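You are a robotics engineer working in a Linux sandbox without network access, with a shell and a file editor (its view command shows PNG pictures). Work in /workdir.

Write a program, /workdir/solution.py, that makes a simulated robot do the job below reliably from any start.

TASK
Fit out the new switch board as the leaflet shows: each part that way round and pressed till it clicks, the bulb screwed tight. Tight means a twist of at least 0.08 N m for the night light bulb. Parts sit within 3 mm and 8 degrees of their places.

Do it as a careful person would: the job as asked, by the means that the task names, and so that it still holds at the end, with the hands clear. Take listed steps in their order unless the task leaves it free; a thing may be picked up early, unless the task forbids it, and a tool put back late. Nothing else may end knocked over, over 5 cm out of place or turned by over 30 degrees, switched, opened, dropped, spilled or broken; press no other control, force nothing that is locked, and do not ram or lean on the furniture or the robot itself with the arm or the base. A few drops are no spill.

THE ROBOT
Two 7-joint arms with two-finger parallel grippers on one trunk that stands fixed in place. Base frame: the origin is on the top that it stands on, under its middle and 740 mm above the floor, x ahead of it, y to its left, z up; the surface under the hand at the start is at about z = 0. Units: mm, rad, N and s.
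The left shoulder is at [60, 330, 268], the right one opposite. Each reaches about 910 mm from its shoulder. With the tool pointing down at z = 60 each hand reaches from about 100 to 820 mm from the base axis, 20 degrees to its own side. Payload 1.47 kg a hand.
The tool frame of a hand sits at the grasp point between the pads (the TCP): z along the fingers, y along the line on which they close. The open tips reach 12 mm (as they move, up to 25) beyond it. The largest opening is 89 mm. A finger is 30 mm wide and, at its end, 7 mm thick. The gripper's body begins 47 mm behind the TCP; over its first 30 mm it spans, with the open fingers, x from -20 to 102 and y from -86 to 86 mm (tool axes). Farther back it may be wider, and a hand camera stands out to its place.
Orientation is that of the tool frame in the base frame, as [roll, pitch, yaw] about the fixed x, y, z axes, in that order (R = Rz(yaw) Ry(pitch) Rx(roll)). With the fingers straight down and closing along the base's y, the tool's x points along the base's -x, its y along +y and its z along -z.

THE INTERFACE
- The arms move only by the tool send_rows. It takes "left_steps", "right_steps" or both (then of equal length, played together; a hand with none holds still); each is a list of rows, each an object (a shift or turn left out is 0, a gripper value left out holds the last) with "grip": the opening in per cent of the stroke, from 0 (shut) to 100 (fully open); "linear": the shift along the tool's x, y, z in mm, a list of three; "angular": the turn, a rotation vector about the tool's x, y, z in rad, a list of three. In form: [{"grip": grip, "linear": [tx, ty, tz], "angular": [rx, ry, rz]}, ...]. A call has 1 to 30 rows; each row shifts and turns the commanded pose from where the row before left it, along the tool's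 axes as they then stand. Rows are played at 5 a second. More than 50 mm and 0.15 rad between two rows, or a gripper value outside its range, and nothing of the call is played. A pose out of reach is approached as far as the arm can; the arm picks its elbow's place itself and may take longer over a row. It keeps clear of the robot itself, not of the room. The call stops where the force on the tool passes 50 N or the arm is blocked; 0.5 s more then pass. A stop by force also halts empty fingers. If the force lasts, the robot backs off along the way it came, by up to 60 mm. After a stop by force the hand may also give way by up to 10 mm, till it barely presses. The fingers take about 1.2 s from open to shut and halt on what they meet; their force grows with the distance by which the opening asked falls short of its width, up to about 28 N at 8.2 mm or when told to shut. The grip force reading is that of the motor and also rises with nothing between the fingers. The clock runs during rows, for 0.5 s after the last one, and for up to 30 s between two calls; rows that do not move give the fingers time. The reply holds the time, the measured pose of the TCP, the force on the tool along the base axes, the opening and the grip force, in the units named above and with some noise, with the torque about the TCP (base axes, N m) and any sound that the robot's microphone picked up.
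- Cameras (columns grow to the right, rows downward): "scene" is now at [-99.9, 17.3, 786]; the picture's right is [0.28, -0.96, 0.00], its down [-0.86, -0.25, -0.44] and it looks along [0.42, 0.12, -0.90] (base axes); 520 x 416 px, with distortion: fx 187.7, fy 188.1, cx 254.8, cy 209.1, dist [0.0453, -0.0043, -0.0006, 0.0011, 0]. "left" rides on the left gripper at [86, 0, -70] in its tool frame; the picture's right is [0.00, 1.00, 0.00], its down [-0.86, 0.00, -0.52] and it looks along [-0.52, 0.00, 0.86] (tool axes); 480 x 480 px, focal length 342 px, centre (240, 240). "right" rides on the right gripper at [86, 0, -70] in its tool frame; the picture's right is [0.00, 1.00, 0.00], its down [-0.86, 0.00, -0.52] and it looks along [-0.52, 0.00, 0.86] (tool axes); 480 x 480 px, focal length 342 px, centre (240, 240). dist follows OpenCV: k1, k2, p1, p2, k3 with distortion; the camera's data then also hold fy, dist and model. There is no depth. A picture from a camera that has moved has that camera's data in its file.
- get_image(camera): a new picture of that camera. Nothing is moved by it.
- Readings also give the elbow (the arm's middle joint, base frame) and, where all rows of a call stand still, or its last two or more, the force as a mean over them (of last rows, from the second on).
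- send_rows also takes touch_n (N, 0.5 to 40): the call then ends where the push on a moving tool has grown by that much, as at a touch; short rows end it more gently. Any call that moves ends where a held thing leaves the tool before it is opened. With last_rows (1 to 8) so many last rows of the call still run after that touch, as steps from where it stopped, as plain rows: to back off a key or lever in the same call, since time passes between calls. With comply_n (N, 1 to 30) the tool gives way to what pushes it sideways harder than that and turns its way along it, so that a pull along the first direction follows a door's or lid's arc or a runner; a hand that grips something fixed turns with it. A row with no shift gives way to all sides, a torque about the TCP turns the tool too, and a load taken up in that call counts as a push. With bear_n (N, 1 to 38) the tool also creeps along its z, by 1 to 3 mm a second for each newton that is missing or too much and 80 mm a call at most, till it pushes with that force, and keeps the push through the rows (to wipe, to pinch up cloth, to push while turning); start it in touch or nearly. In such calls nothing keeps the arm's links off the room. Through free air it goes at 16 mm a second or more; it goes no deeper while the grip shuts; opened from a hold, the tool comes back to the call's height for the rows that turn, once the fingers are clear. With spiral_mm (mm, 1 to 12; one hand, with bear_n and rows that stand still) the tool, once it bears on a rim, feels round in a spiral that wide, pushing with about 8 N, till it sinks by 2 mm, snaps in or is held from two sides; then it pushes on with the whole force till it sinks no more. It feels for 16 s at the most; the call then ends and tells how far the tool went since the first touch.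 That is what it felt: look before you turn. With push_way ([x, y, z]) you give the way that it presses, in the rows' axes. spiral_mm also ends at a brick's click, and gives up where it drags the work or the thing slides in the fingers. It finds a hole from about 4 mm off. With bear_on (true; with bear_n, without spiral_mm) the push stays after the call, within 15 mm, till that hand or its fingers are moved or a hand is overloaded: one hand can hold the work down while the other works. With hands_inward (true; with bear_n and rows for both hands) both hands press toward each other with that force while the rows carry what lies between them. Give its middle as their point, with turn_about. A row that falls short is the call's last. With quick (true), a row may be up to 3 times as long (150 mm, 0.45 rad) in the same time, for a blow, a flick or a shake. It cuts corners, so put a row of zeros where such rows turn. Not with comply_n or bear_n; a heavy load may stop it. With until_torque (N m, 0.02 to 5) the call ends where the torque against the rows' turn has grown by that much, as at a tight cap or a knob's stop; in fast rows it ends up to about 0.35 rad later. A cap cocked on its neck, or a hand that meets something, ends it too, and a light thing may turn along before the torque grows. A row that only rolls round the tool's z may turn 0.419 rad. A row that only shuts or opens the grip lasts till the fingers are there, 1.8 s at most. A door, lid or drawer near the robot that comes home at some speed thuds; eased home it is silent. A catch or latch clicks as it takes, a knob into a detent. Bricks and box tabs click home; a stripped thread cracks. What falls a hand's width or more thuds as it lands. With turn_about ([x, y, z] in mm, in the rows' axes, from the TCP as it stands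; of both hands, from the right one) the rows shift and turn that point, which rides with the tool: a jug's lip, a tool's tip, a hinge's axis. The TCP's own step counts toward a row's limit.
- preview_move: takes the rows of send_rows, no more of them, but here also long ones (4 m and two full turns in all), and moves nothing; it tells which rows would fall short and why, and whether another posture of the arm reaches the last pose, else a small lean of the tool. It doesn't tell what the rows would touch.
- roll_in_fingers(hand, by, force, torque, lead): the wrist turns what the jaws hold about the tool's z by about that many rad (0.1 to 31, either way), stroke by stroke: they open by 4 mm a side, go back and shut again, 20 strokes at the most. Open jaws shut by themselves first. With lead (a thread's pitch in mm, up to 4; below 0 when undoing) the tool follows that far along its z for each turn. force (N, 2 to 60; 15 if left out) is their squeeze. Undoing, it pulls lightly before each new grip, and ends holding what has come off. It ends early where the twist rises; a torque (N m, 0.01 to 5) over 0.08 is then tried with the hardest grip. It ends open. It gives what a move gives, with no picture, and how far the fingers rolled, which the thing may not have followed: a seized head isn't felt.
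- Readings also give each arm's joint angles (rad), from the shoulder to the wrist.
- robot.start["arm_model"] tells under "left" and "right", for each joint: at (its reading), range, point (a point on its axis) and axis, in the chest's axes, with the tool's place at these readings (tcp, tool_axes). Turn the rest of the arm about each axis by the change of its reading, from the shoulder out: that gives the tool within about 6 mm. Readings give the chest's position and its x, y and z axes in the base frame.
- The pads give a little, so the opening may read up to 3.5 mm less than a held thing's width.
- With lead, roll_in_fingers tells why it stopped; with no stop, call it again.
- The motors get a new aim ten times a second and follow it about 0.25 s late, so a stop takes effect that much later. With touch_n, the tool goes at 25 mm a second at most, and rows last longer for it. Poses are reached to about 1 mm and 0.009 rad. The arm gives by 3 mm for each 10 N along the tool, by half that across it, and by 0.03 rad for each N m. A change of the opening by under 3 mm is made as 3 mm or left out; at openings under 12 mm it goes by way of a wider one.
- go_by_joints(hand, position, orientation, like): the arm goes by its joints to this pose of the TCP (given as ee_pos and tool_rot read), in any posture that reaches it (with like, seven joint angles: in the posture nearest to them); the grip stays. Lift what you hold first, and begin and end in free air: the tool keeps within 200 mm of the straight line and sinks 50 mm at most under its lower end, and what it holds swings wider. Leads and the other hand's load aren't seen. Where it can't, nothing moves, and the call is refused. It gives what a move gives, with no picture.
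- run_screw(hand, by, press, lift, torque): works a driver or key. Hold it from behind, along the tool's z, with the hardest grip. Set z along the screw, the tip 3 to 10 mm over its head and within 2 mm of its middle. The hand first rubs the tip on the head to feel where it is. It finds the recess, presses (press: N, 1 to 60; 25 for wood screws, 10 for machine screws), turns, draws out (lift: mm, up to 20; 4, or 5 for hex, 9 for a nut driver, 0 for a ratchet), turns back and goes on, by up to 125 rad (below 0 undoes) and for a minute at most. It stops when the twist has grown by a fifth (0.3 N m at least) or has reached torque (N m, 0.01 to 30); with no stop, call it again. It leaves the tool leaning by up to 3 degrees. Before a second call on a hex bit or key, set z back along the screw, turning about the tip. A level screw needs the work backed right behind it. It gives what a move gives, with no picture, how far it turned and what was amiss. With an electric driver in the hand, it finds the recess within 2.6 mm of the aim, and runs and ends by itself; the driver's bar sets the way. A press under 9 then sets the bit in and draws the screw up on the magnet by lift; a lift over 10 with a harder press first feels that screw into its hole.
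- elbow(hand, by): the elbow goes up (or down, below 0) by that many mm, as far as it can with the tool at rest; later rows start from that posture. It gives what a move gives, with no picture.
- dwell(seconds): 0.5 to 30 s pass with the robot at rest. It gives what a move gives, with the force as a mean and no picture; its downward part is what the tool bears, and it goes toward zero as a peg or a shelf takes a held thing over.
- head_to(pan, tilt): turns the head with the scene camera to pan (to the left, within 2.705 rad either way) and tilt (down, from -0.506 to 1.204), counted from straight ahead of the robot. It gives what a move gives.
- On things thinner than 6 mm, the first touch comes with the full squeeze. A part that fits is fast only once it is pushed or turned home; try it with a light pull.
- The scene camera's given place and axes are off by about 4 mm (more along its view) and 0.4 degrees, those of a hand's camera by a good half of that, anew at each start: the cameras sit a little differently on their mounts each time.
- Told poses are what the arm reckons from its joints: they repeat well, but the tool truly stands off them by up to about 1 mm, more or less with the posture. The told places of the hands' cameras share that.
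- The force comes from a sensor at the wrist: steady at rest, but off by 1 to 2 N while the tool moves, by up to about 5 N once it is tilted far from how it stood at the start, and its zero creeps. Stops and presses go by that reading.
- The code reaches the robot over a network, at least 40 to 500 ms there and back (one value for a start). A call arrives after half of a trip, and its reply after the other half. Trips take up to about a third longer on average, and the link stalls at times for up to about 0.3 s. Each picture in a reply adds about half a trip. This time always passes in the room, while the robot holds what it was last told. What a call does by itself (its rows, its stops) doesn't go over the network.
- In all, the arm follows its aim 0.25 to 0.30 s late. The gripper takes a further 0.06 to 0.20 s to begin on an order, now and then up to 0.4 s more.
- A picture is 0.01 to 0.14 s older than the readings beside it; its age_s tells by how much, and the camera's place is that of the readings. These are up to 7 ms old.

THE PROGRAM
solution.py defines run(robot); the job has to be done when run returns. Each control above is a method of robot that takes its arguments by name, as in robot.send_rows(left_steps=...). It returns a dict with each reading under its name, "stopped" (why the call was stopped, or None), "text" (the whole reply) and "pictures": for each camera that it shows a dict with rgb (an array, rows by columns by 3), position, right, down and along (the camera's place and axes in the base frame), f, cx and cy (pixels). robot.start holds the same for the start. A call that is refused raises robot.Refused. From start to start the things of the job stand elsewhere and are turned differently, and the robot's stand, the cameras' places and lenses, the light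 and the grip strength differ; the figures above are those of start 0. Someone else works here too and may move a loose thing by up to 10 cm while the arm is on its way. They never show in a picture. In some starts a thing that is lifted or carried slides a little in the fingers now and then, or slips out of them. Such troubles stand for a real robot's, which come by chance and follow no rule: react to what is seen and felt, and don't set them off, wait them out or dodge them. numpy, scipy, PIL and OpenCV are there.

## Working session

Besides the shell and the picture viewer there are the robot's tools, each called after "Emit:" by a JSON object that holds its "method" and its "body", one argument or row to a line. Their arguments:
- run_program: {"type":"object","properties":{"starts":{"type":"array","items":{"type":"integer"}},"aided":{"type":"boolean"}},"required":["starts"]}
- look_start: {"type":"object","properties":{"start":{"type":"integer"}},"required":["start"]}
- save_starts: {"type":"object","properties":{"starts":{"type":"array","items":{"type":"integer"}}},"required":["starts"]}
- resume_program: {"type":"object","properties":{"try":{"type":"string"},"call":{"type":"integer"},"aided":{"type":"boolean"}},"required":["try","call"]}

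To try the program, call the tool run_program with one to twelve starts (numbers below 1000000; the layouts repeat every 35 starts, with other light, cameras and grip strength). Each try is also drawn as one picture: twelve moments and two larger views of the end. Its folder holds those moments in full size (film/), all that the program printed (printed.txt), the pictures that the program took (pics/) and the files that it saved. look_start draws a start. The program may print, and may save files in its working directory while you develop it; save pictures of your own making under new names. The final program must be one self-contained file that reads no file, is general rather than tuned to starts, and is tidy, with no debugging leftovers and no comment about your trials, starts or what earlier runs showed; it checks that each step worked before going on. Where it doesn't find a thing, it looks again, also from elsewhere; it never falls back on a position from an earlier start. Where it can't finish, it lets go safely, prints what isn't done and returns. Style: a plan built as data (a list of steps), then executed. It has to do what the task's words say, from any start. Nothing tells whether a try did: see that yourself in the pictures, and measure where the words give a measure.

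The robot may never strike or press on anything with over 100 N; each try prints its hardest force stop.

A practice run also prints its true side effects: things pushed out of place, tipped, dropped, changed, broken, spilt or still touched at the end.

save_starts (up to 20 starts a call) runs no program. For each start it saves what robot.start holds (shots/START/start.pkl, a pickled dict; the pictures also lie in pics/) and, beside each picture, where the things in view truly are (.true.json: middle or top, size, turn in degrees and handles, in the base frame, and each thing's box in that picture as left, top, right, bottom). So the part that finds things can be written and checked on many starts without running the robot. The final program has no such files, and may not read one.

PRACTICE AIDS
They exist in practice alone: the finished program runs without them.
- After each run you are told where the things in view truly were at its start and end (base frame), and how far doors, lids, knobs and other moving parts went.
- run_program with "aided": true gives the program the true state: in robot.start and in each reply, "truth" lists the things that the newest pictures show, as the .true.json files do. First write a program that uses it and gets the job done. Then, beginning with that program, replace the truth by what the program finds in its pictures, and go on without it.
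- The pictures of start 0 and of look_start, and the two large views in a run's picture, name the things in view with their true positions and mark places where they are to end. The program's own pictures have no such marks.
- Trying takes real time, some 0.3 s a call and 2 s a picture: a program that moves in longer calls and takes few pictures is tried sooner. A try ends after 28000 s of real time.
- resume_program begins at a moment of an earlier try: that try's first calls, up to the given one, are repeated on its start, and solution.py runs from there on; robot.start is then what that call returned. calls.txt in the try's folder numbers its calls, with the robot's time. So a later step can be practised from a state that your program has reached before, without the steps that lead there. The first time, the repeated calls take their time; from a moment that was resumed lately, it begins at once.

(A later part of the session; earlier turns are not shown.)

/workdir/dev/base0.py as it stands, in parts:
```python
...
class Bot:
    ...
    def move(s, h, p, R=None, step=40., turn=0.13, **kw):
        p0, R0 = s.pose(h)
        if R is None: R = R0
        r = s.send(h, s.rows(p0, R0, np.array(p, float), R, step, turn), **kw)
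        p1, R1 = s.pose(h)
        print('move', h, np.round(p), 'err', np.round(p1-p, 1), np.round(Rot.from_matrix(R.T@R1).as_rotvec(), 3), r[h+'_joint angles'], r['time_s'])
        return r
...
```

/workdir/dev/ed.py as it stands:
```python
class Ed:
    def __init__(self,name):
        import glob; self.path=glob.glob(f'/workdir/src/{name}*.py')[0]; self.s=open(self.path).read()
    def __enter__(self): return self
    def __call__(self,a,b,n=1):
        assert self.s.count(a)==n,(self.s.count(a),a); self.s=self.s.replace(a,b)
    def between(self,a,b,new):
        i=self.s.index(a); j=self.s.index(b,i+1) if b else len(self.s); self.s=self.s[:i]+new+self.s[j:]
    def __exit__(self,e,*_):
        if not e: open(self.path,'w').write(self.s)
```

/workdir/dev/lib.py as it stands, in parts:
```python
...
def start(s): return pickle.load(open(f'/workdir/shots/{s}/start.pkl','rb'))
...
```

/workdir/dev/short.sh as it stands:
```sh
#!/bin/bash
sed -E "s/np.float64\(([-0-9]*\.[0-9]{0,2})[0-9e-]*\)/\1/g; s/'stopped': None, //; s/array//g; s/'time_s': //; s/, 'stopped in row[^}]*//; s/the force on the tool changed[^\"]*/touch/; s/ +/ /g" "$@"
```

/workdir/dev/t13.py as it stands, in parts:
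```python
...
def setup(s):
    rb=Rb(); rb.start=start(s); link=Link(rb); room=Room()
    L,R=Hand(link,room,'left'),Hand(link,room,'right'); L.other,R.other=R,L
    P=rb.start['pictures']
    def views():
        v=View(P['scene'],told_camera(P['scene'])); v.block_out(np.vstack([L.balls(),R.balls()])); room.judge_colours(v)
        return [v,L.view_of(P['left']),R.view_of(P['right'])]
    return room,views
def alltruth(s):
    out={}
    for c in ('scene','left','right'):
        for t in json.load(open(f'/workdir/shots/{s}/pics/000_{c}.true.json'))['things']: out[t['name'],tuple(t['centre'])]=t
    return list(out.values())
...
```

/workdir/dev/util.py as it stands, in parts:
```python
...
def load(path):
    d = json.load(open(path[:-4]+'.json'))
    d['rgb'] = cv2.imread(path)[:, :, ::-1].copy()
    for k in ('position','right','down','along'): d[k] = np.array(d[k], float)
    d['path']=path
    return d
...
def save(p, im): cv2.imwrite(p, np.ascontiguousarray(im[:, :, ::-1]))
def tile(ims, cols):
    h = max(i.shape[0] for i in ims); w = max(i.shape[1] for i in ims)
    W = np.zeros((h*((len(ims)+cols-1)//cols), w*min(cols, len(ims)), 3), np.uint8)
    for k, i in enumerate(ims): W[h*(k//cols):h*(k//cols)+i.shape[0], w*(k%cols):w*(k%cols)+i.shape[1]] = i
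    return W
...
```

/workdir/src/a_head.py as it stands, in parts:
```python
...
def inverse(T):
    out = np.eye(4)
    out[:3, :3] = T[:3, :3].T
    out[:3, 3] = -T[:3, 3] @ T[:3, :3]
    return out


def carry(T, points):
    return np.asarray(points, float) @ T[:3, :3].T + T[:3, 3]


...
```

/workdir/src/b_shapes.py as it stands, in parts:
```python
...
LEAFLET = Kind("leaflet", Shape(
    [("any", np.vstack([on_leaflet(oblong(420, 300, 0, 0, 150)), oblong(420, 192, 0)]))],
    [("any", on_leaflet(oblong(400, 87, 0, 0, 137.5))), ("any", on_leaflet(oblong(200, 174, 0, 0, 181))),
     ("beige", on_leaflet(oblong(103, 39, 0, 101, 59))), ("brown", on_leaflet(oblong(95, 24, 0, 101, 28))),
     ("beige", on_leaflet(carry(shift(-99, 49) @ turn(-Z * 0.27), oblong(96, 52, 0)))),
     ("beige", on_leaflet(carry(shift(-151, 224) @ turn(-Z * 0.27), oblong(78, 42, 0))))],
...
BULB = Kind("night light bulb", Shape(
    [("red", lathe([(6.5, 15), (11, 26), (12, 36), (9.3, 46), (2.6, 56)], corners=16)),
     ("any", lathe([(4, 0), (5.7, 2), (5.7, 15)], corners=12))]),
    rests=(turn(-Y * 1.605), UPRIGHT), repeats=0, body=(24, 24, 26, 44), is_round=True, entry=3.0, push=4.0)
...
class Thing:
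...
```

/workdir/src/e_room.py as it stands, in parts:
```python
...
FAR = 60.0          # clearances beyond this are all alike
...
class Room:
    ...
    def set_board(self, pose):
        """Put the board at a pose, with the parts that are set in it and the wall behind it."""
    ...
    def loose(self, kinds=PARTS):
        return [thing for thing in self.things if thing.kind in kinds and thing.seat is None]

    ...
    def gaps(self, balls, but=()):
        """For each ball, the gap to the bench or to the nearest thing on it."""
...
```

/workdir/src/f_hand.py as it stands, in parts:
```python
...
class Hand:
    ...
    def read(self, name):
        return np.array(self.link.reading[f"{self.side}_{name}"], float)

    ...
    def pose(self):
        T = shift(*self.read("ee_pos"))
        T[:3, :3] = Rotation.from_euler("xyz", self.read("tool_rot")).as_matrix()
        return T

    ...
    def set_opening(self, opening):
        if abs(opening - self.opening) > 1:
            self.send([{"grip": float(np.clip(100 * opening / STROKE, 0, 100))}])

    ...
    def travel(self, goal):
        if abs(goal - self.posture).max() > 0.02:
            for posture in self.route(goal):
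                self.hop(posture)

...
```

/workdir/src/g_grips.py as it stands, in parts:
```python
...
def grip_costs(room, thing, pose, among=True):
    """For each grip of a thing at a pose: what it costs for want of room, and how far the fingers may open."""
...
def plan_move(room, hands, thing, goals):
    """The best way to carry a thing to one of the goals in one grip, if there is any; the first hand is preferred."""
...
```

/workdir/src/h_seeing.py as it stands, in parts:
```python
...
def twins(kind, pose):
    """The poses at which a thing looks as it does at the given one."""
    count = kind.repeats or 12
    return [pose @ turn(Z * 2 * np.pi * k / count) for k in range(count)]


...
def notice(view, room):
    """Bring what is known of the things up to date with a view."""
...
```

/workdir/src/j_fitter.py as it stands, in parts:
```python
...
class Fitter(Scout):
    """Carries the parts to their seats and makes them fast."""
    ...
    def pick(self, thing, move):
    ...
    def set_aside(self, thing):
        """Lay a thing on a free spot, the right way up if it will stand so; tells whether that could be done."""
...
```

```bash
        if hand.glide(tool, touch_n=TOUCH):
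            for _ in range(3):
                reply = hand.act("roll_in_fingers", hand=hand.side, by=12.0, torque=BULB_TORQUE, lead=BULB_LEAD)
                hand.aim = hand.pose
                if "torque asked for" in reply["text"]:
                    thing.seat = shift(*place)
                    hand.set_opening(38)
                    hand.rise(HOVER)
                    return
        thing.seat = None
        raise Trouble(f"the {kind.name} does not come tight")

    # ------------------------------------------------------------ ending

    def check(self):
        """See from above that every part sits in its seat."""
        room = self.room
        view = self.look_at(room.board.middle, BOARD_LOOK)
        self.see_seat(view, UPRIGHT)

    def back_off(self):
        """After a trouble: lift the hand clear and put back what it holds."""
        hand = self.hand
        self.bad_places.append(hand.pose[:3, 3])
        if hand.pose[2, 3] < 110:
            hand.rise(HOVER)
        if hand.load:
            self.check_load()
            self.put_down(self.move.source)


def separation(a, b):
    """How near a's edges come to b, or to the way down to it."""
    points = carry(inverse(b.pose) @ a.pose, a.kind.shape.edge)
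    return min(b.kind.shape.distance(points - b.pose[2, :3] * height).min() for height in (0, 25, 50))


E
cat > ../src/k_plan.py <<'E'
# ---------------------------------------------------------------------------- the plan

ATTEMPTS = 7


@dataclass
class Step:
    what: str
    action: object
    arguments: tuple = ()


# The leaflet's steps in its order; the places are those of the parts' own origins, in the board's frame.
FITTING = [
    Step("fit the circuit breaker", Fitter.fit, (BREAKER, (-88, BACK_ROW, POCKET_FLOOR))),
    Step("fit the left fuse carrier", Fitter.fit, (FUSE, (-33, BACK_ROW, 36))),
    Step("fit the right fuse carrier", Fitter.fit, (FUSE, (14, BACK_ROW, 36))),
    Step("fit the left switch module", Fitter.fit, (SWITCH, (-85, FRONT_ROW, POCKET_FLOOR))),
    Step("fit the right switch module", Fitter.fit, (SWITCH, (-43, FRONT_ROW, POCKET_FLOOR))),
    Step("fit the socket module", Fitter.fit, (SOCKET, (12, FRONT_ROW, POCKET_FLOOR))),
    Step("fit the fan speed module", Fitter.fit, (FAN, (78, FRONT_ROW, POCKET_FLOOR))),
    Step("fit the face frame", Fitter.fit, (FRAME, (0, FRONT_ROW, 22))),
    Step("fit the fan speed knob", Fitter.fit, (KNOB, (78, FRONT_ROW, 41))),
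    Step("screw in the night light bulb", Fitter.screw_in, (BULB, (78, BACK_ROW, 26), 9.0)),
]
PLAN = [
    Step("find the board and the leaflet", Fitter.get_bearings),
    Step("find the parts", Fitter.survey, ([step.arguments[0] for step in FITTING],)),
    *FITTING,
    Step("check the board", Fitter.check),
]


def carry_out(fitter, step):
    """Attempt a step until it works; tells whether it did."""
    for _ in range(ATTEMPTS):
        try:
            step.action(fitter, *step.arguments)
            return True
        except Trouble as trouble:
            print(f"{step.what}: {trouble}")
        try:
            fitter.back_off()
        except Trouble as trouble:
            print(f"backing off: {trouble}")
    return False


def run(robot):
    fitter = Fitter(robot)
    for number, step in enumerate(PLAN):
        if not carry_out(fitter, step):
            print("Not done:", "; ".join(step.what for step in PLAN[number:]))
            return
    print("The switch board is fitted out.")
E
cat > t16.py <<'E'
from t13 import *
bl=pickle.load(open('bl.pkl','rb'))
class Fake:
    class Refused(Exception): pass
    def __init__(self,s): self.start=start(s)
def setq(h,q):
    T=h.arm.tool(q); r=h.link.reading; r[h.side+'_joint angles']=q; r[h.side+'_ee_pos']=T[:3,3]; r[h.side+'_tool_rot']=Rotation.from_matrix(T[:3,:3]).as_euler('xyz'); h.aim=T
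    if h.load: h.load.pose=T@h.hold
hops=[]
def hop(self,goal,splits=3): setq(self,goal); hops.append(round(self.pose[2,3]))
Hand.hop=hop
def glide(self,goal,step=0,**o):
    q=self.posture[None]; a=self.pose; way=inverse(a)@goal
    for f in np.linspace(.2,1,5): q,ok=self.arm.solve(a@nudge(f*np.r_[way[:3,3],rotation_vector(way)]),q)
    setq(self,q[0])
    if not ok[0]: print('      glide short')
    return True
Hand.glide=glide
def so(self,o): self.link.reading[self.side+'_width']=o
Hand.set_opening=so; Hand.look=lambda self:None
def true_thing(t):
    k=next(k for k in PARTS+(BLOCK,LEAFLET) if k.name in t['name'])
    rest=UPRIGHT if t['tilt']<45 else k.rests[0] if t['tilt']<100 else turn(-Y*np.radians(t['tilt']))
    th=Thing(k,lying(k,rest,t['centre'],np.radians(t['yaw']+(180 if t['tilt']>45 else 0)))); th.pose[2,3]+=t['centre'][2]-th.middle[2] if abs(t['centre'][2]-th.middle[2])>2 else 0; return th
for s in [int(a) for a in sys.argv[1:]] or STARTS:
    f=Fitter(Fake(s)); room=f.room; t0=time.time(); out=[]
    try:
        for hand in f.hands:
            height = max(room.unknown + 70 - hand.pose[2, 3], 30)
            hand.glide(shift(z=height) @ about(hand.pose[:3, 3], -Z * np.sign(hand.arm.shoulder[1]) * 0.6) @ hand.aim)
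        room.set_board(bl[s][0] if s!=7 else pickle.load(open('boards.pkl','rb'))[7]); board=room.board
        for h in f.hands: h.choose_parking()
        f.use(min(f.hands, key=lambda hand: hand.awkwardness(board.middle)+ math.dist(hand.arm.shoulder, board.middle) / 500))
        f.look_at(carry(board.pose, (0, 40, 20)), WIDE_LOOK + 30)
    except Trouble as e: print(s,'BEARINGS',e)
    print(s,f.hand.side,[h.parking[:2] for h in f.hands],hops); hops.clear()
    room.things+=[true_thing(t) for t in alltruth(s)]; room.unknown=0
    for st in FITTING:
        kind,seat=st.arguments[0],shift(*st.arguments[1])@shift(z=9*(st.arguments[0] is BULB))
        if not room.loose([kind]): room.things.append(Thing(kind,room.board.pose@seat,seat=seat)); continue
        th=room.loose([kind])[0]
        try:
            f.look_at(th.middle,max(CLOSE_LOOK,2.3*kind.shape.radius)); lh=f.hand.side[0]
            m=plan_move(room,f.hands,th,twins(kind,room.board.pose@seat))
            if not m: print('     NO MOVE',kind.name,th.middle,'source grips',np.isfinite(grip_costs(room,th,th.pose)[0]).sum())
            else:
                h=f.use(m.hand); h.travel(m.source.hover); h.set_opening(m.width); h.load,h.hold=th,inverse(m.grip); hops.clear(); h.travel(m.target.hover)
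                out.append(f'{kind.name[-9:][:4]} {lh}{h.side[0].upper()} {m.cost:.1f} z{max(hops)}')
        except Trouble as e: print('     TROUBLE',kind.name,th.middle,e)
        f.hand.load=None; th.seat=seat; th.pose=room.board.pose@seat
    print('   ',' | '.join(out),round(time.time()-t0))
E
(timeout 560 python3 t16.py 0 1 2 3 4 5 6 7 8 9 10 11 > o1.txt 2>&1 &  timeout 560 python3 t16.py 17 18 19 20 22 26 28 30 31 33 34 > o2.txt 2>&1; wait); cat o1.txt o2.txt
```

```text
17 BEARINGS no clear way for the left arm
17 left [array([-2.4, -0.7]), array([-2.4, -0.7])] []
     NO MOVE circuit breaker [  70. -103.   17.] source grips 568
     NO MOVE fuse carrier [258. -35.  10.] source grips 28
     NO MOVE switch module [ 416. -101.   12.] source grips 715
    e ca lL 7.5 z358 | ch m lR 12.3 z144 | et m rR 3.5 z113 | ed m rR 3.6 z113 | ace  rR 3.5 z112 | peed rR 2.9 z133 | ight rR 4.7 z136 51
18 BEARINGS no clear way for the right arm
18 left [array([-2.4, -0.7]), array([-2.4, -0.7])] [109, 122, 136]
    t br lL 5.4 z112 | e ca lL 6.5 z122 | e ca lL 6.4 z117 | ch m lL 9.8 z155 | ch m lL 10.1 z112 | et m lL 3.8 z117 | ed m lL 3.9 z113 | ace  lL 2.7 z112 | peed lL 4.5 z133 | ight lL 4.7 z136 35
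19 BEARINGS no clear way for the right arm
19 left [array([-2.4, -0.7]), array([-2.4, -0.7])] [116, 136]
     NO MOVE switch module [712. 227.  12.] source grips 982
     TROUBLE fan speed module [ 72.  142.   20.5] no clear way for the right arm
     TROUBLE fan speed knob [  -4.  -152.     8.5] no clear way for the right arm
     TROUBLE night light bulb [445.   409.    12.27] no clear way for the right arm
    t br lL 5.7 z112 | e ca lR 12.9 z116 | e ca rL 8.3 z122 | ch m lL 9.2 z114 | et m lL 4.3 z119 | ace  rR 4.8 z115 48
20 BEARINGS no clear way for the right arm
20 left [array([-2.4, -0.7]), array([-2.4, -0.7])] [115, 187, 185, 100]
     NO MOVE fuse carrier [364.  24.  10.] source grips 168
    t br lL 5.5 z112 | e ca lL 10.3 z112 | ch m lL 18.0 z110 | ch m lL 10.1 z114 | et m lL 4.9 z113 | ed m lL 3.7 z113 | ace  lL 4.2 z141 | peed lL 5.1 z134 | ight lL 5.1 z141 46
22 BEARINGS no clear way for the right arm
22 left [array([-2.4, -0.7]), array([-2.4, -0.7])] [141]
     NO MOVE switch module [402.  90.  12.] source grips 715
    t br lL 5.4 z112 | e ca lL 6.1 z121 | e ca lL 8.4 z121 | ch m lL 8.9 z144 | et m lL 3.9 z113 | ed m lL 8.4 z117 | ace  lL 7.4 z115 | peed lR 6.2 z134 | ight lL 5.0 z136 49
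26 BEARINGS no clear way for the right arm
26 left [array([-2.4, -0.7]), array([-2.4, -0.7])] [116, 122, 129, 136]
     NO MOVE circuit breaker [680. 475.  17.] source grips 1434
     NO MOVE night light bulb [706.   355.    12.27] source grips 55
    e ca lL 6.1 z121 | e ca lL 1.8 z124 | ch m lL 8.9 z112 | ch m lL 9.7 z112 | et m lL 4.7 z168 | ed m lL 3.3 z113 | ace  lL 3.8 z115 | peed lL 4.9 z133 54
28 BEARINGS no clear way for the right arm
28 left [array([-2.4, -0.7]), array([-2.4, -0.7])] [133, 118, 110]
     NO MOVE fuse carrier [441.   324.    16.51] source grips 272
     NO MOVE night light bulb [549.   207.    12.27] source grips 6
    t br lL 6.8 z153 | e ca lL 17.4 z126 | ch m lL 9.8 z112 | ch m lL 8.6 z114 | et m lL 4.6 z113 | ed m lL 3.7 z146 | ace  lL 3.1 z112 | peed lL 3.7 z133 42
30 BEARINGS no clear way for the left arm
30 left [array([-2.4, -0.7]), array([-2.4, -0.7])] [133, 114, 110]
     TROUBLE circuit breaker [ 215. -265.   17.] no clear way for the left arm
     NO MOVE fuse carrier [163. 160.  10.] source grips 624
     TROUBLE switch module [ 308. -358.   12.] no clear way for the left arm
     NO MOVE switch module [ 52. -97.  12.] source grips 309
     NO MOVE night light bulb [34.   79.   12.27] source grips 2
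    e ca lL 4.2 z124 | et m lR 4.6 z113 | ed m rR 2.4 z113 | ace  rR 2.8 z112 | peed rR 2.5 z133 54
31 BEARINGS no clear way for the right arm
31 left [array([-2.4, -0.7]), array([-2.4, -0.7])] [133, 110]
     NO MOVE fuse carrier [378.   127.    16.39] source grips 248
     NO MOVE switch module [522. 236.  12.] source grips 800
     TROUBLE fan speed module [ 98.  -45.   20.5] no clear way for the left arm
    t br lL 6.9 z120 | e ca lL 6.4 z127 | ch m lL 11.8 z112 | et m lL 6.2 z117 | ace  lL 4.2 z144 | peed lL 4.6 z134 | ight lL 4.5 z136 52
33 BEARINGS no clear way for the left arm
33 left [array([-2.4, -0.7]), array([-2.4, -0.7])] [136]
     NO MOVE fuse carrier [ 99. 146.  10.] source grips 554
     TROUBLE switch module [  13. -119.   12.] no clear way for the right arm
     TROUBLE socket module [ 188. -258.   15.] no clear way for the right arm
     NO MOVE night light bulb [ 323. -118.   38.] source grips 0
    t br lR 13.8 z111 | e ca rR 9.1 z114 | ch m rR 9.6 z147 | ed m rR 3.9 z113 | ace  rR 2.8 z112 | peed rR 2.1 z133 60
34 BEARINGS no clear way for the right arm
34 left [array([-2.4, -0.7]), array([-2.4, -0.7])] [133, 136]
     NO MOVE circuit breaker [758. 176.  17.] source grips 864
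     NO MOVE fuse carrier [675. 279.  10.] source grips 139
    e ca lL 9.9 z120 | ch m lL 9.3 z112 | ch m lL 10.1 z112 | et m lL 2.8 z113 | ed m lL 3.4 z113 | ace  lL 2.9 z112 | peed lL 4.2 z133 | ight lL 6.0 z139 45
```

```bash
cd /workdir/dev && python3 - <<'E'
from ed import Ed
with Ed('e_') as e:
    e("flat[:, 3] - self.unknown, FAR)","flat[:, 3], FAR)")
with Ed('f_') as e:
    e('''            self.room.gaps(moving, [self.load]).min(1),
''','''            self.room.gaps(moving, [self.load]).min(1),
            (hand[..., 2] - hand[..., 3]).min(1) - self.room.unknown,
''')
E
python3 - <<'E'
s=open('t16.py').read()
s=s.replace("""            if not m: print('     NO MOVE',kind.name,th.middle,'source grips',np.isfinite(grip_costs(room,th,th.pose)[0]).sum())
            else:""","""            if not m:
                print('     no direct',kind.name,th.middle,'source grips',np.isfinite(grip_costs(room,th,th.pose)[0]).sum(),end=' '); t1=time.time()
                for k in range(2):
                    ok=f.set_aside(th); m=ok and plan_move(room,f.hands,th,twins(kind,room.board.pose@seat)); print('aside',ok,ok and (round(f.move.cost,1),th.middle,th.pose[2,2].round()),m and round(m.cost,1),round(time.time()-t1),end=' ')
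                    if m or not ok: break
                print('' if m else 'STUCK')
            if m:""")
s=s.replace("def true_thing","""def pick(self,th,m):
    h=self.use(m.hand); self.move=m; h.travel(m.source.hover); h.set_opening(m.width); h.load,h.hold=th,inverse(m.grip)
Fitter.pick=pick
def true_thing""")
open('t16.py','w').write(s)
E
export OMP_NUM_THREADS=1 OPENBLAS_NUM_THREADS=1; (timeout 570 python3 -u t16.py 7 8 9 10 11 0 1 2 3 4 5 > o1.txt 2>&1 &  timeout 570 python3 -u t16.py 17 19 26 28 30 31 33 34 20 22 > o2.txt 2>&1; wait); cat o1.txt o2.txt | ./short.sh
```

```text
 glide short
7 left [([-0.6, -0.7]), ([-2.1 , -0.35])] [380, 384, 389, 394, 399, 377]
 no direct fuse carrier [595. 285. 10.] source grips 155 aside True (3.0, ([600.8 , 438.32, 10. ]), -0.0) 5.9 2 
 no direct fuse carrier [386. 127. 10.] source grips 94 aside True (4.1, ([317.96, 438.36, 10. ]), 0.0) 6.7 2 
 t br lL 7.2 z142 | e ca lL 5.9 z122 | e ca lL 6.7 z119 | ch m lL 10.5 z147 | ch m lL 10.6 z114 | et m lL 5.7 z262 | ed m lL 4.0 z113 | ace lL 4.5 z351 | peed lL 4.0 z133 | ight lL 5.0 z141 34
8 left [([-0.9, -0.7]), ([-2.1 , -0.35])] [141, 384, 394, 399, 377]
 no direct fuse carrier [624. 352. 10.] source grips 551 aside True (2.2, ([592.58, 525.16, 10. ]), -0.0) 6.3 2 
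 no direct fuse carrier [534. 119. 10.] source grips 544 aside True (3.4, ([309.66, 412.23, 10. ]), -0.0) 11.8 3 
 no direct switch module [326. -11. 12.] source grips 451 aside True (10.5, ([337.92, 383.92, 17. ]), 1.0) 4.5 4 
 t br lL 6.0 z112 | e ca lL 6.3 z122 | e ca lL 11.8 z122 | ch m lL 10.1 z112 | ch m lL 4.5 z113 | et m lL 3.4 z113 | ed m lL 3.4 z113 | ace lL 3.7 z186 | peed lL 3.3 z133 | ight lL 4.6 z136 27
9 left [([-1.2 , -0.35]), ([-0.3 , -0.35])] [136, 399, 378, 377]
 no direct fuse carrier [383. 322. 10.] source grips 95 aside True (2.9, ([398.86, 501.29, 10. ]), -0.0) 7.6 2 
 t br lL 8.7 z112 | e ca lL 7.6 z121 | e ca lL 9.9 z155 | ch m lL 14.7 z185 | ch m lL 9.3 z112 | et m lL 6.7 z117 | ed m lL 3.8 z113 | ace lL 4.3 z112 | peed lL 3.6 z133 | ight lL 5.0 z136 20
10 right [([-0.9 , -0.35]), ([-2.1 , -0.35])] [129, 136, 380, 389, 399, 377]
 no direct fuse carrier [ 83. -85. 10.] source grips 222 aside True (9.6, ([366.99, 153.03, 10. ]), 0.0) 13.9 8 
 no direct fuse carrier [44. 90. 10.] source grips 123 TROUBLE fuse carrier [44. 90. 10.] no clear way for the left arm
 no direct night light bulb [ 241. -126. 12.27] source grips 0 aside False False False 5 STUCK
 t br rR 8.5 z120 | e ca rL 13.9 z122 | ch m lL 9.7 z114 | ch m lR 9.9 z112 | et m rR 2.6 z113 | ed m rR 2.2 z113 | ace rR 3.0 z112 | peed rR 2.5 z133 38
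11 BEARINGS no clear way for the right arm
11 left [([-0.9 , -0.35]), ([-2.1 , -0.35])] [133, 110]
 TROUBLE circuit breaker [550. 194. 17.] no clear way for the right arm
 TROUBLE fuse carrier [586. 507. 10.] no clear way for the right arm
 TROUBLE fuse carrier [418. 419. 10.] no clear way for the right arm
 TROUBLE switch module [504. 430. 12.] no clear way for the right arm
 TROUBLE switch module [674. 290. 12.] no clear way for the right arm
 TROUBLE socket module [109. 245. 15.] no clear way for the right arm
 TROUBLE fan speed module [ 79. -69. 20.5] no clear way for the right arm
 TROUBLE face frame [224. 9. 7.5] no clear way for the right arm
 TROUBLE fan speed knob [172. 131. 8.5] no clear way for the right arm
 TROUBLE night light bulb [444. 172. 12.27] no clear way for the right arm
 73
0 left [([-0.9 , -0.35]), ([-2.1 , -0.35])] [385, 394, 399, 377]
 no direct fuse carrier [796. 228. 10.] source grips 361 aside True (3.4, ([576.12, 626.26, 10. ]), -0.0) 6.4 2 
 t br lL 5.4 z112 | e ca lL 6.4 z122 | e ca lL 6.0 z119 | ch m lL 8.8 z112 | ch m lL 8.5 z114 | et m lL 3.7 z113 | ed m lL 3.8 z113 | ace lL 4.0 z112 | peed lL 3.1 z133 | ight lL 4.6 z136 16
1 left [([-0.9 , -0.35]), ([-2.1 , -0.35])] [129, 136, 385, 394, 399, 377]
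 t br lL 5.6 z112 | e ca lL 6.9 z122 | e ca lL 6.4 z122 | ch m lL 10.5 z112 | ch m lL 9.5 z112 | et m lL 2.7 z113 | ed m lL 4.2 z113 | ace lL 3.1 z140 | peed lL 3.8 z133 | ight lL 5.2 z139 16
2 left [([-0.9 , -0.35]), ([-2.1 , -0.35])] [132, 139, 380, 389, 399, 377]
 no direct fuse carrier [654. 261. 10.] source grips 112 aside True (5.7, ([523.05, 509.78, 10. ]), 0.0) 6.4 2 
 TROUBLE fan speed knob [95. 52. 8.5] no clear way for the left arm
 TROUBLE night light bulb [422. 400. 12.27] no clear way for the left arm
 t br lL 5.3 z112 | e ca lL 6.0 z124 | e ca lL 6.4 z122 | ch m lL 13.3 z112 | ch m lL 8.7 z112 | et m lL 4.3 z113 | ed m lL 3.7 z113 | ace lL 3.0 z112 30
3 left [([-0.9 , -0.35]), ([-2.1 , -0.35])] [380, 389, 399, 377]
 no direct night light bulb [632. 536. 12.27] source grips 77 aside True (1.7, ([496.38, 592.25, 12.27]), -0.0) 5.0 2 
 t br lL 7.1 z113 | e ca lL 9.2 z116 | e ca lL 8.3 z116 | ch m lL 10.6 z112 | ch m lL 9.8 z114 | et m lL 4.1 z113 | ed m lL 4.1 z113 | ace lL 3.1 z112 | peed lL 3.3 z133 | ight lL 5.0 z136 18
4 left [([-0.9 , -0.35]), ([-2.1 , -0.35])] [116, 136, 384, 394, 399, 377]
 no direct circuit breaker [256. 314. 17.] source grips 1356 aside True (6.0, ([350.27, 455.9 , 23.5 ]), 1.0) 2.4 3 
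 no direct fuse carrier [528. 166. 10.] source grips 523 aside True (2.6, ([350.27, 455.9 , 10. ]), -0.0) 7.8 2 
 t br lL 2.4 z112 | e ca lL 2.7 z126 | e ca lL 7.8 z127 | ch m lL 11.0 z112 | ch m lL 9.5 z112 | et m lL 3.3 z113 | ed m lL 4.2 z113 | ace lL 6.9 z112 | peed lR 6.5 z134 | ight lL 5.2 z136 27
5 left [([-0.9 , -0.35]), ([-2.1 , -0.35])] [136, 420, 424, 429, 399, 377]
 t br lL 6.8 z112 | e ca lL 7.2 z122 | e ca lL 6.8 z122 | ch m lL 10.4 z112 | ch m lL 8.7 z114 | et m lL 3.6 z113 | ed m lR 5.0 z113 | ace rR 4.4 z150 | peed rR 4.0 z133 | ight rL 6.1 z140 19
17 right [([-0.9 , -0.35]), ([-2.1 , -0.35])] [385, 389, 394, 399, 377]
 no direct circuit breaker [ 70. -103. 17.] source grips 568 aside True (5.2, ([263.41, 237.44, 17. ]), -0.0) 6.9 12 
 no direct fuse carrier [258. -35. 10.] source grips 28 aside True (5.9, ([235.29, 208.99, 10. ]), 0.0) 9.4 2 
 no direct switch module [ 416. -101. 12.] source grips 715 aside True (2.0, ([235.29, 208.99, 12. ]), -0.0) 14.1 3 
 t br rR 6.9 z112 | e ca rR 6.3 z121 | e ca rR 9.4 z119 | ch m rR 14.1 z112 | ch m rR 10.3 z135 | et m rR 3.5 z113 | ed m rR 3.6 z113 | ace rR 3.5 z112 | peed rR 2.9 z133 | ight rR 4.7 z136 41
19 left [([-0.9, -0.7]), ([-2.1 , -0.35])] [109, 122, 136, 389, 396, 399, 377]
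 no direct switch module [712. 227. 12.] source grips 982 aside True (2.6, ([598.93, 462.4 , 12. ]), -0.0) 8.8 3 
 TROUBLE fan speed knob [ -4. -152. 8.5] no clear way for the right arm
 TROUBLE night light bulb [445. 409. 12.27] no clear way for the right arm
 t br lL 5.6 z112 | e ca lL 12.6 z116 | e ca lL 6.5 z122 | ch m lL 8.8 z114 | ch m lL 9.4 z114 | et m lL 4.3 z119 | ed m lR 5.9 z113 | ace rR 4.8 z115 25
26 left [([-0.9 , -0.35]), ([-2.1 , -0.35])] [115, 187, 185, 100, 384, 394, 399, 377]
 no direct circuit breaker [680. 475. 17.] source grips 1434 aside True (1.7, ([577.48, 624.34, 17. ]), -0.0) 5.5 3 
 no direct night light bulb [706. 355. 12.27] source grips 55 aside True (1.8, ([577.39, 511.21, 12.27]), -0.0) 4.8 2 
 t br lL 5.5 z112 | e ca lL 6.5 z122 | e ca lL 1.8 z124 | ch m lL 8.8 z112 | ch m lL 9.7 z112 | et m lL 4.7 z168 | ed m lL 3.3 z113 | ace lL 2.8 z112 | peed lL 5.2 z133 | ight lL 4.8 z136 23
28 left [([-0.9 , -0.35]), ([-2.1 , -0.35])] [116, 122, 136, 385, 394, 399, 377]
 no direct fuse carrier [441. 324. 16.51] source grips 272 aside True (4.1, ([352.07, 454.71, 10. ]), -0.0) 6.0 3 
 no direct night light bulb [549. 207. 12.27] source grips 6 aside True (2.7, ([493.6 , 426.97, 12.27]), -0.0) 5.4 2 
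 t br lL 7.0 z153 | e ca lL 17.4 z126 | e ca lL 6.0 z122 | ch m lL 10.1 z112 | ch m lL 8.6 z114 | et m lL 4.6 z113 | ed m lL 3.7 z146 | ace lL 3.0 z112 | peed lL 3.7 z133 | ight lL 5.4 z141 24
30 right [([-0.9 , -0.35]), ([-2.1 , -0.35])] [126, 133, 141, 385, 394, 399, 377]
 no direct fuse carrier [163. 160. 10.] source grips 624 aside True (2.6, ([310.52, 210.42, 10. ]), -0.0) 8.3 2 
 no direct switch module [ 52. -97. 12.] source grips 309 aside True (5.6, ([ 309.29, -411.83, 12. ]), 0.0) 9.8 9 
 no direct night light bulb [34. 79. 12.27] source grips 2 aside False False False 4 STUCK
 t br rR 10.5 z113 | e ca rR 8.3 z121 | e ca rR 3.9 z124 | ch m rR 8.8 z114 | ch m rR 9.8 z114 | et m rR 2.5 z113 | ed m rR 2.4 z113 | ace rR 2.8 z112 | peed rR 2.2 z133 32
31 left [([-1.2 , -0.35]), ([-2.1 , -0.35])] [133, 104, 424, 427, 431, 399, 377]
 no direct fuse carrier [378. 127. 16.39] source grips 248 aside True (4.1, ([458.1 , 461.47, 10. ]), -0.0) 6.3 3 
 no direct switch module [522. 236. 12.] source grips 800 aside True (2.5, ([458.1 , 461.47, 12. ]), -0.0) 10.8 3 
 TROUBLE fan speed module [ 98. -45. 20.5] no clear way for the left arm
 t br lL 6.6 z120 | e ca lL 6.4 z127 | e ca lL 6.3 z119 | ch m lL 10.8 z112 | ch m lL 11.4 z147 | et m lL 6.2 z117 | ace lL 4.2 z144 | peed lL 4.6 z134 | ight lL 4.5 z136 31
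33 right [([-0.9 , -0.35]), ([-2.1 , -0.35])] [136, 380, 384, 394, 399, 377]
 no direct fuse carrier [ 99. 146. 10.] source grips 554 aside True (2.2, ([308.93, 210.08, 10. ]), -0.0) 8.5 2 
 TROUBLE switch module [ 13. -119. 12.] no clear way for the right arm
 TROUBLE socket module [ 188. -258. 15.] no clear way for the right arm
 no direct night light bulb [ 323. -118. 38.] source grips 0 aside False False False 9 STUCK
 t br rR 12.0 z111 | e ca rR 8.5 z121 | e ca rR 9.1 z114 | ch m rR 9.6 z147 | ed m rR 3.9 z113 | ace rR 2.8 z112 | peed rR 2.1 z133 38
34 left [([-0.9 , -0.35]), ([-2.1 , -0.35])] [133, 136, 384, 394, 399, 377]
 no direct circuit breaker [758. 176. 17.] source grips 864 aside True (6.4, ([604.02, 540.79, 17. ]), 0.0) 6.6 4 
 no direct fuse carrier [675. 279. 10.] source grips 139 aside True (5.9, ([604.02, 540.79, 10. ]), -0.0) 6.3 2 
 t br lL 6.6 z120 | e ca lL 9.8 z120 | e ca lL 6.3 z122 | ch m lL 9.1 z112 | ch m lL 10.1 z112 | et m lL 2.8 z113 | ed m lL 3.4 z113 | ace lL 2.7 z112 | peed lL 4.0 z133 | ight lL 6.0 z139 22
20 left [([-0.9, -0.7]), ([-2.1 , -0.35])] [117, 139, 385, 394, 399, 377]
 no direct fuse carrier [364. 24. 10.] source grips 168 aside True (5.4, ([360.1 , 463.56, 10. ]), -0.0) 10.9 3 
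 t br lL 5.3 z112 | e ca lL 10.9 z121 | e ca lL 10.4 z112 | ch m lL 18.0 z110 | ch m lL 10.1 z114 | et m lL 4.9 z113 | ed m lL 3.7 z113 | ace lL 3.9 z144 | peed lL 4.6 z134 | ight lL 5.1 z141 22
22 left [([-0.9 , -0.35]), ([-2.1 , -0.35])] [141, 420, 424, 434, 399, 377]
 no direct switch module [402. 90. 12.] source grips 715 aside True (2.7, ([ 289.1, -159.8, 12. ]), -0.0) 10.1 4 
 t br lL 5.5 z114 | e ca lL 6.1 z121 | e ca lL 8.6 z121 | ch m lL 10.1 z112 | ch m lL 9.3 z144 | et m lL 3.9 z113 | ed m lL 8.4 z117 | ace lL 7.4 z115 | peed lR 6.2 z134 | ight lL 5.0 z136 25
```

```bash
cd /workdir/dev && cat > t17.py <<'E'
from t13 import *
bl=pickle.load(open('bl.pkl','rb')); ims=[]
for s in (2,5,8,16):
    room,views=setup(s); room.set_board(bl[s][0]); room.things.append(Thing(LEAFLET,bl[s][1]))
    for v in views()[1:]: notice(v,room)
    t=[t for t in alltruth(s) if 'bulb' in t['name']][0]; b=room.loose([BULB])[0]; print(t['yaw'],np.degrees(np.arctan2(b.pose[1,2],b.pose[0,2])))
for s in (10,30,33,28):
    t=[t for t in alltruth(s) if 'bulb' in t['name']][0]; print(s,t,carry(inverse(bl[s][0]),t['centre']))
    ims.append(cv2.resize(start(s)['pictures']['scene']['rgb'],None,fx=1.7,fy=1.7,interpolation=cv2.INTER_CUBIC))
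save('../v/a.png',tile(ims[:2],2))
E
python3 t17.py
```

```text
76.0 151.41070971171672
91.0 15.096397808317558
100.0 176.42426517085306
-150.0 133.67204393325198
10 {'name': 'night light bulb', 'centre': [241.0, -126.0, 12.0], 'size': [24.0, 24.0, 56.0], 'yaw': -61.0, 'tilt': 92, 'foot_top_z': [-6.0, 30.0]} [-141.37  -46.23   12.  ]
30 {'name': 'night light bulb', 'centre': [34.0, 79.0, 12.0], 'size': [24.0, 24.0, 56.0], 'yaw': -162.0, 'tilt': 92, 'foot_top_z': [-4.0, 28.0]} [-432.03  -48.67   12.  ]
33 {'name': 'night light bulb', 'centre': [323.0, -118.0, 38.0], 'size': [24.0, 24.0, 56.0], 'yaw': 170.0, 'tilt': 0, 'foot_top_z': [10.0, 66.0]} [-87.93  18.11  38.  ]
28 {'name': 'night light bulb', 'centre': [549.0, 207.0, 12.0], 'size': [24.0, 24.0, 56.0], 'yaw': 13.0, 'tilt': 92, 'foot_top_z': [-3.0, 27.0], 'box': [377, 210, 433, 239]} [-132.88  114.27   12.  ]
```

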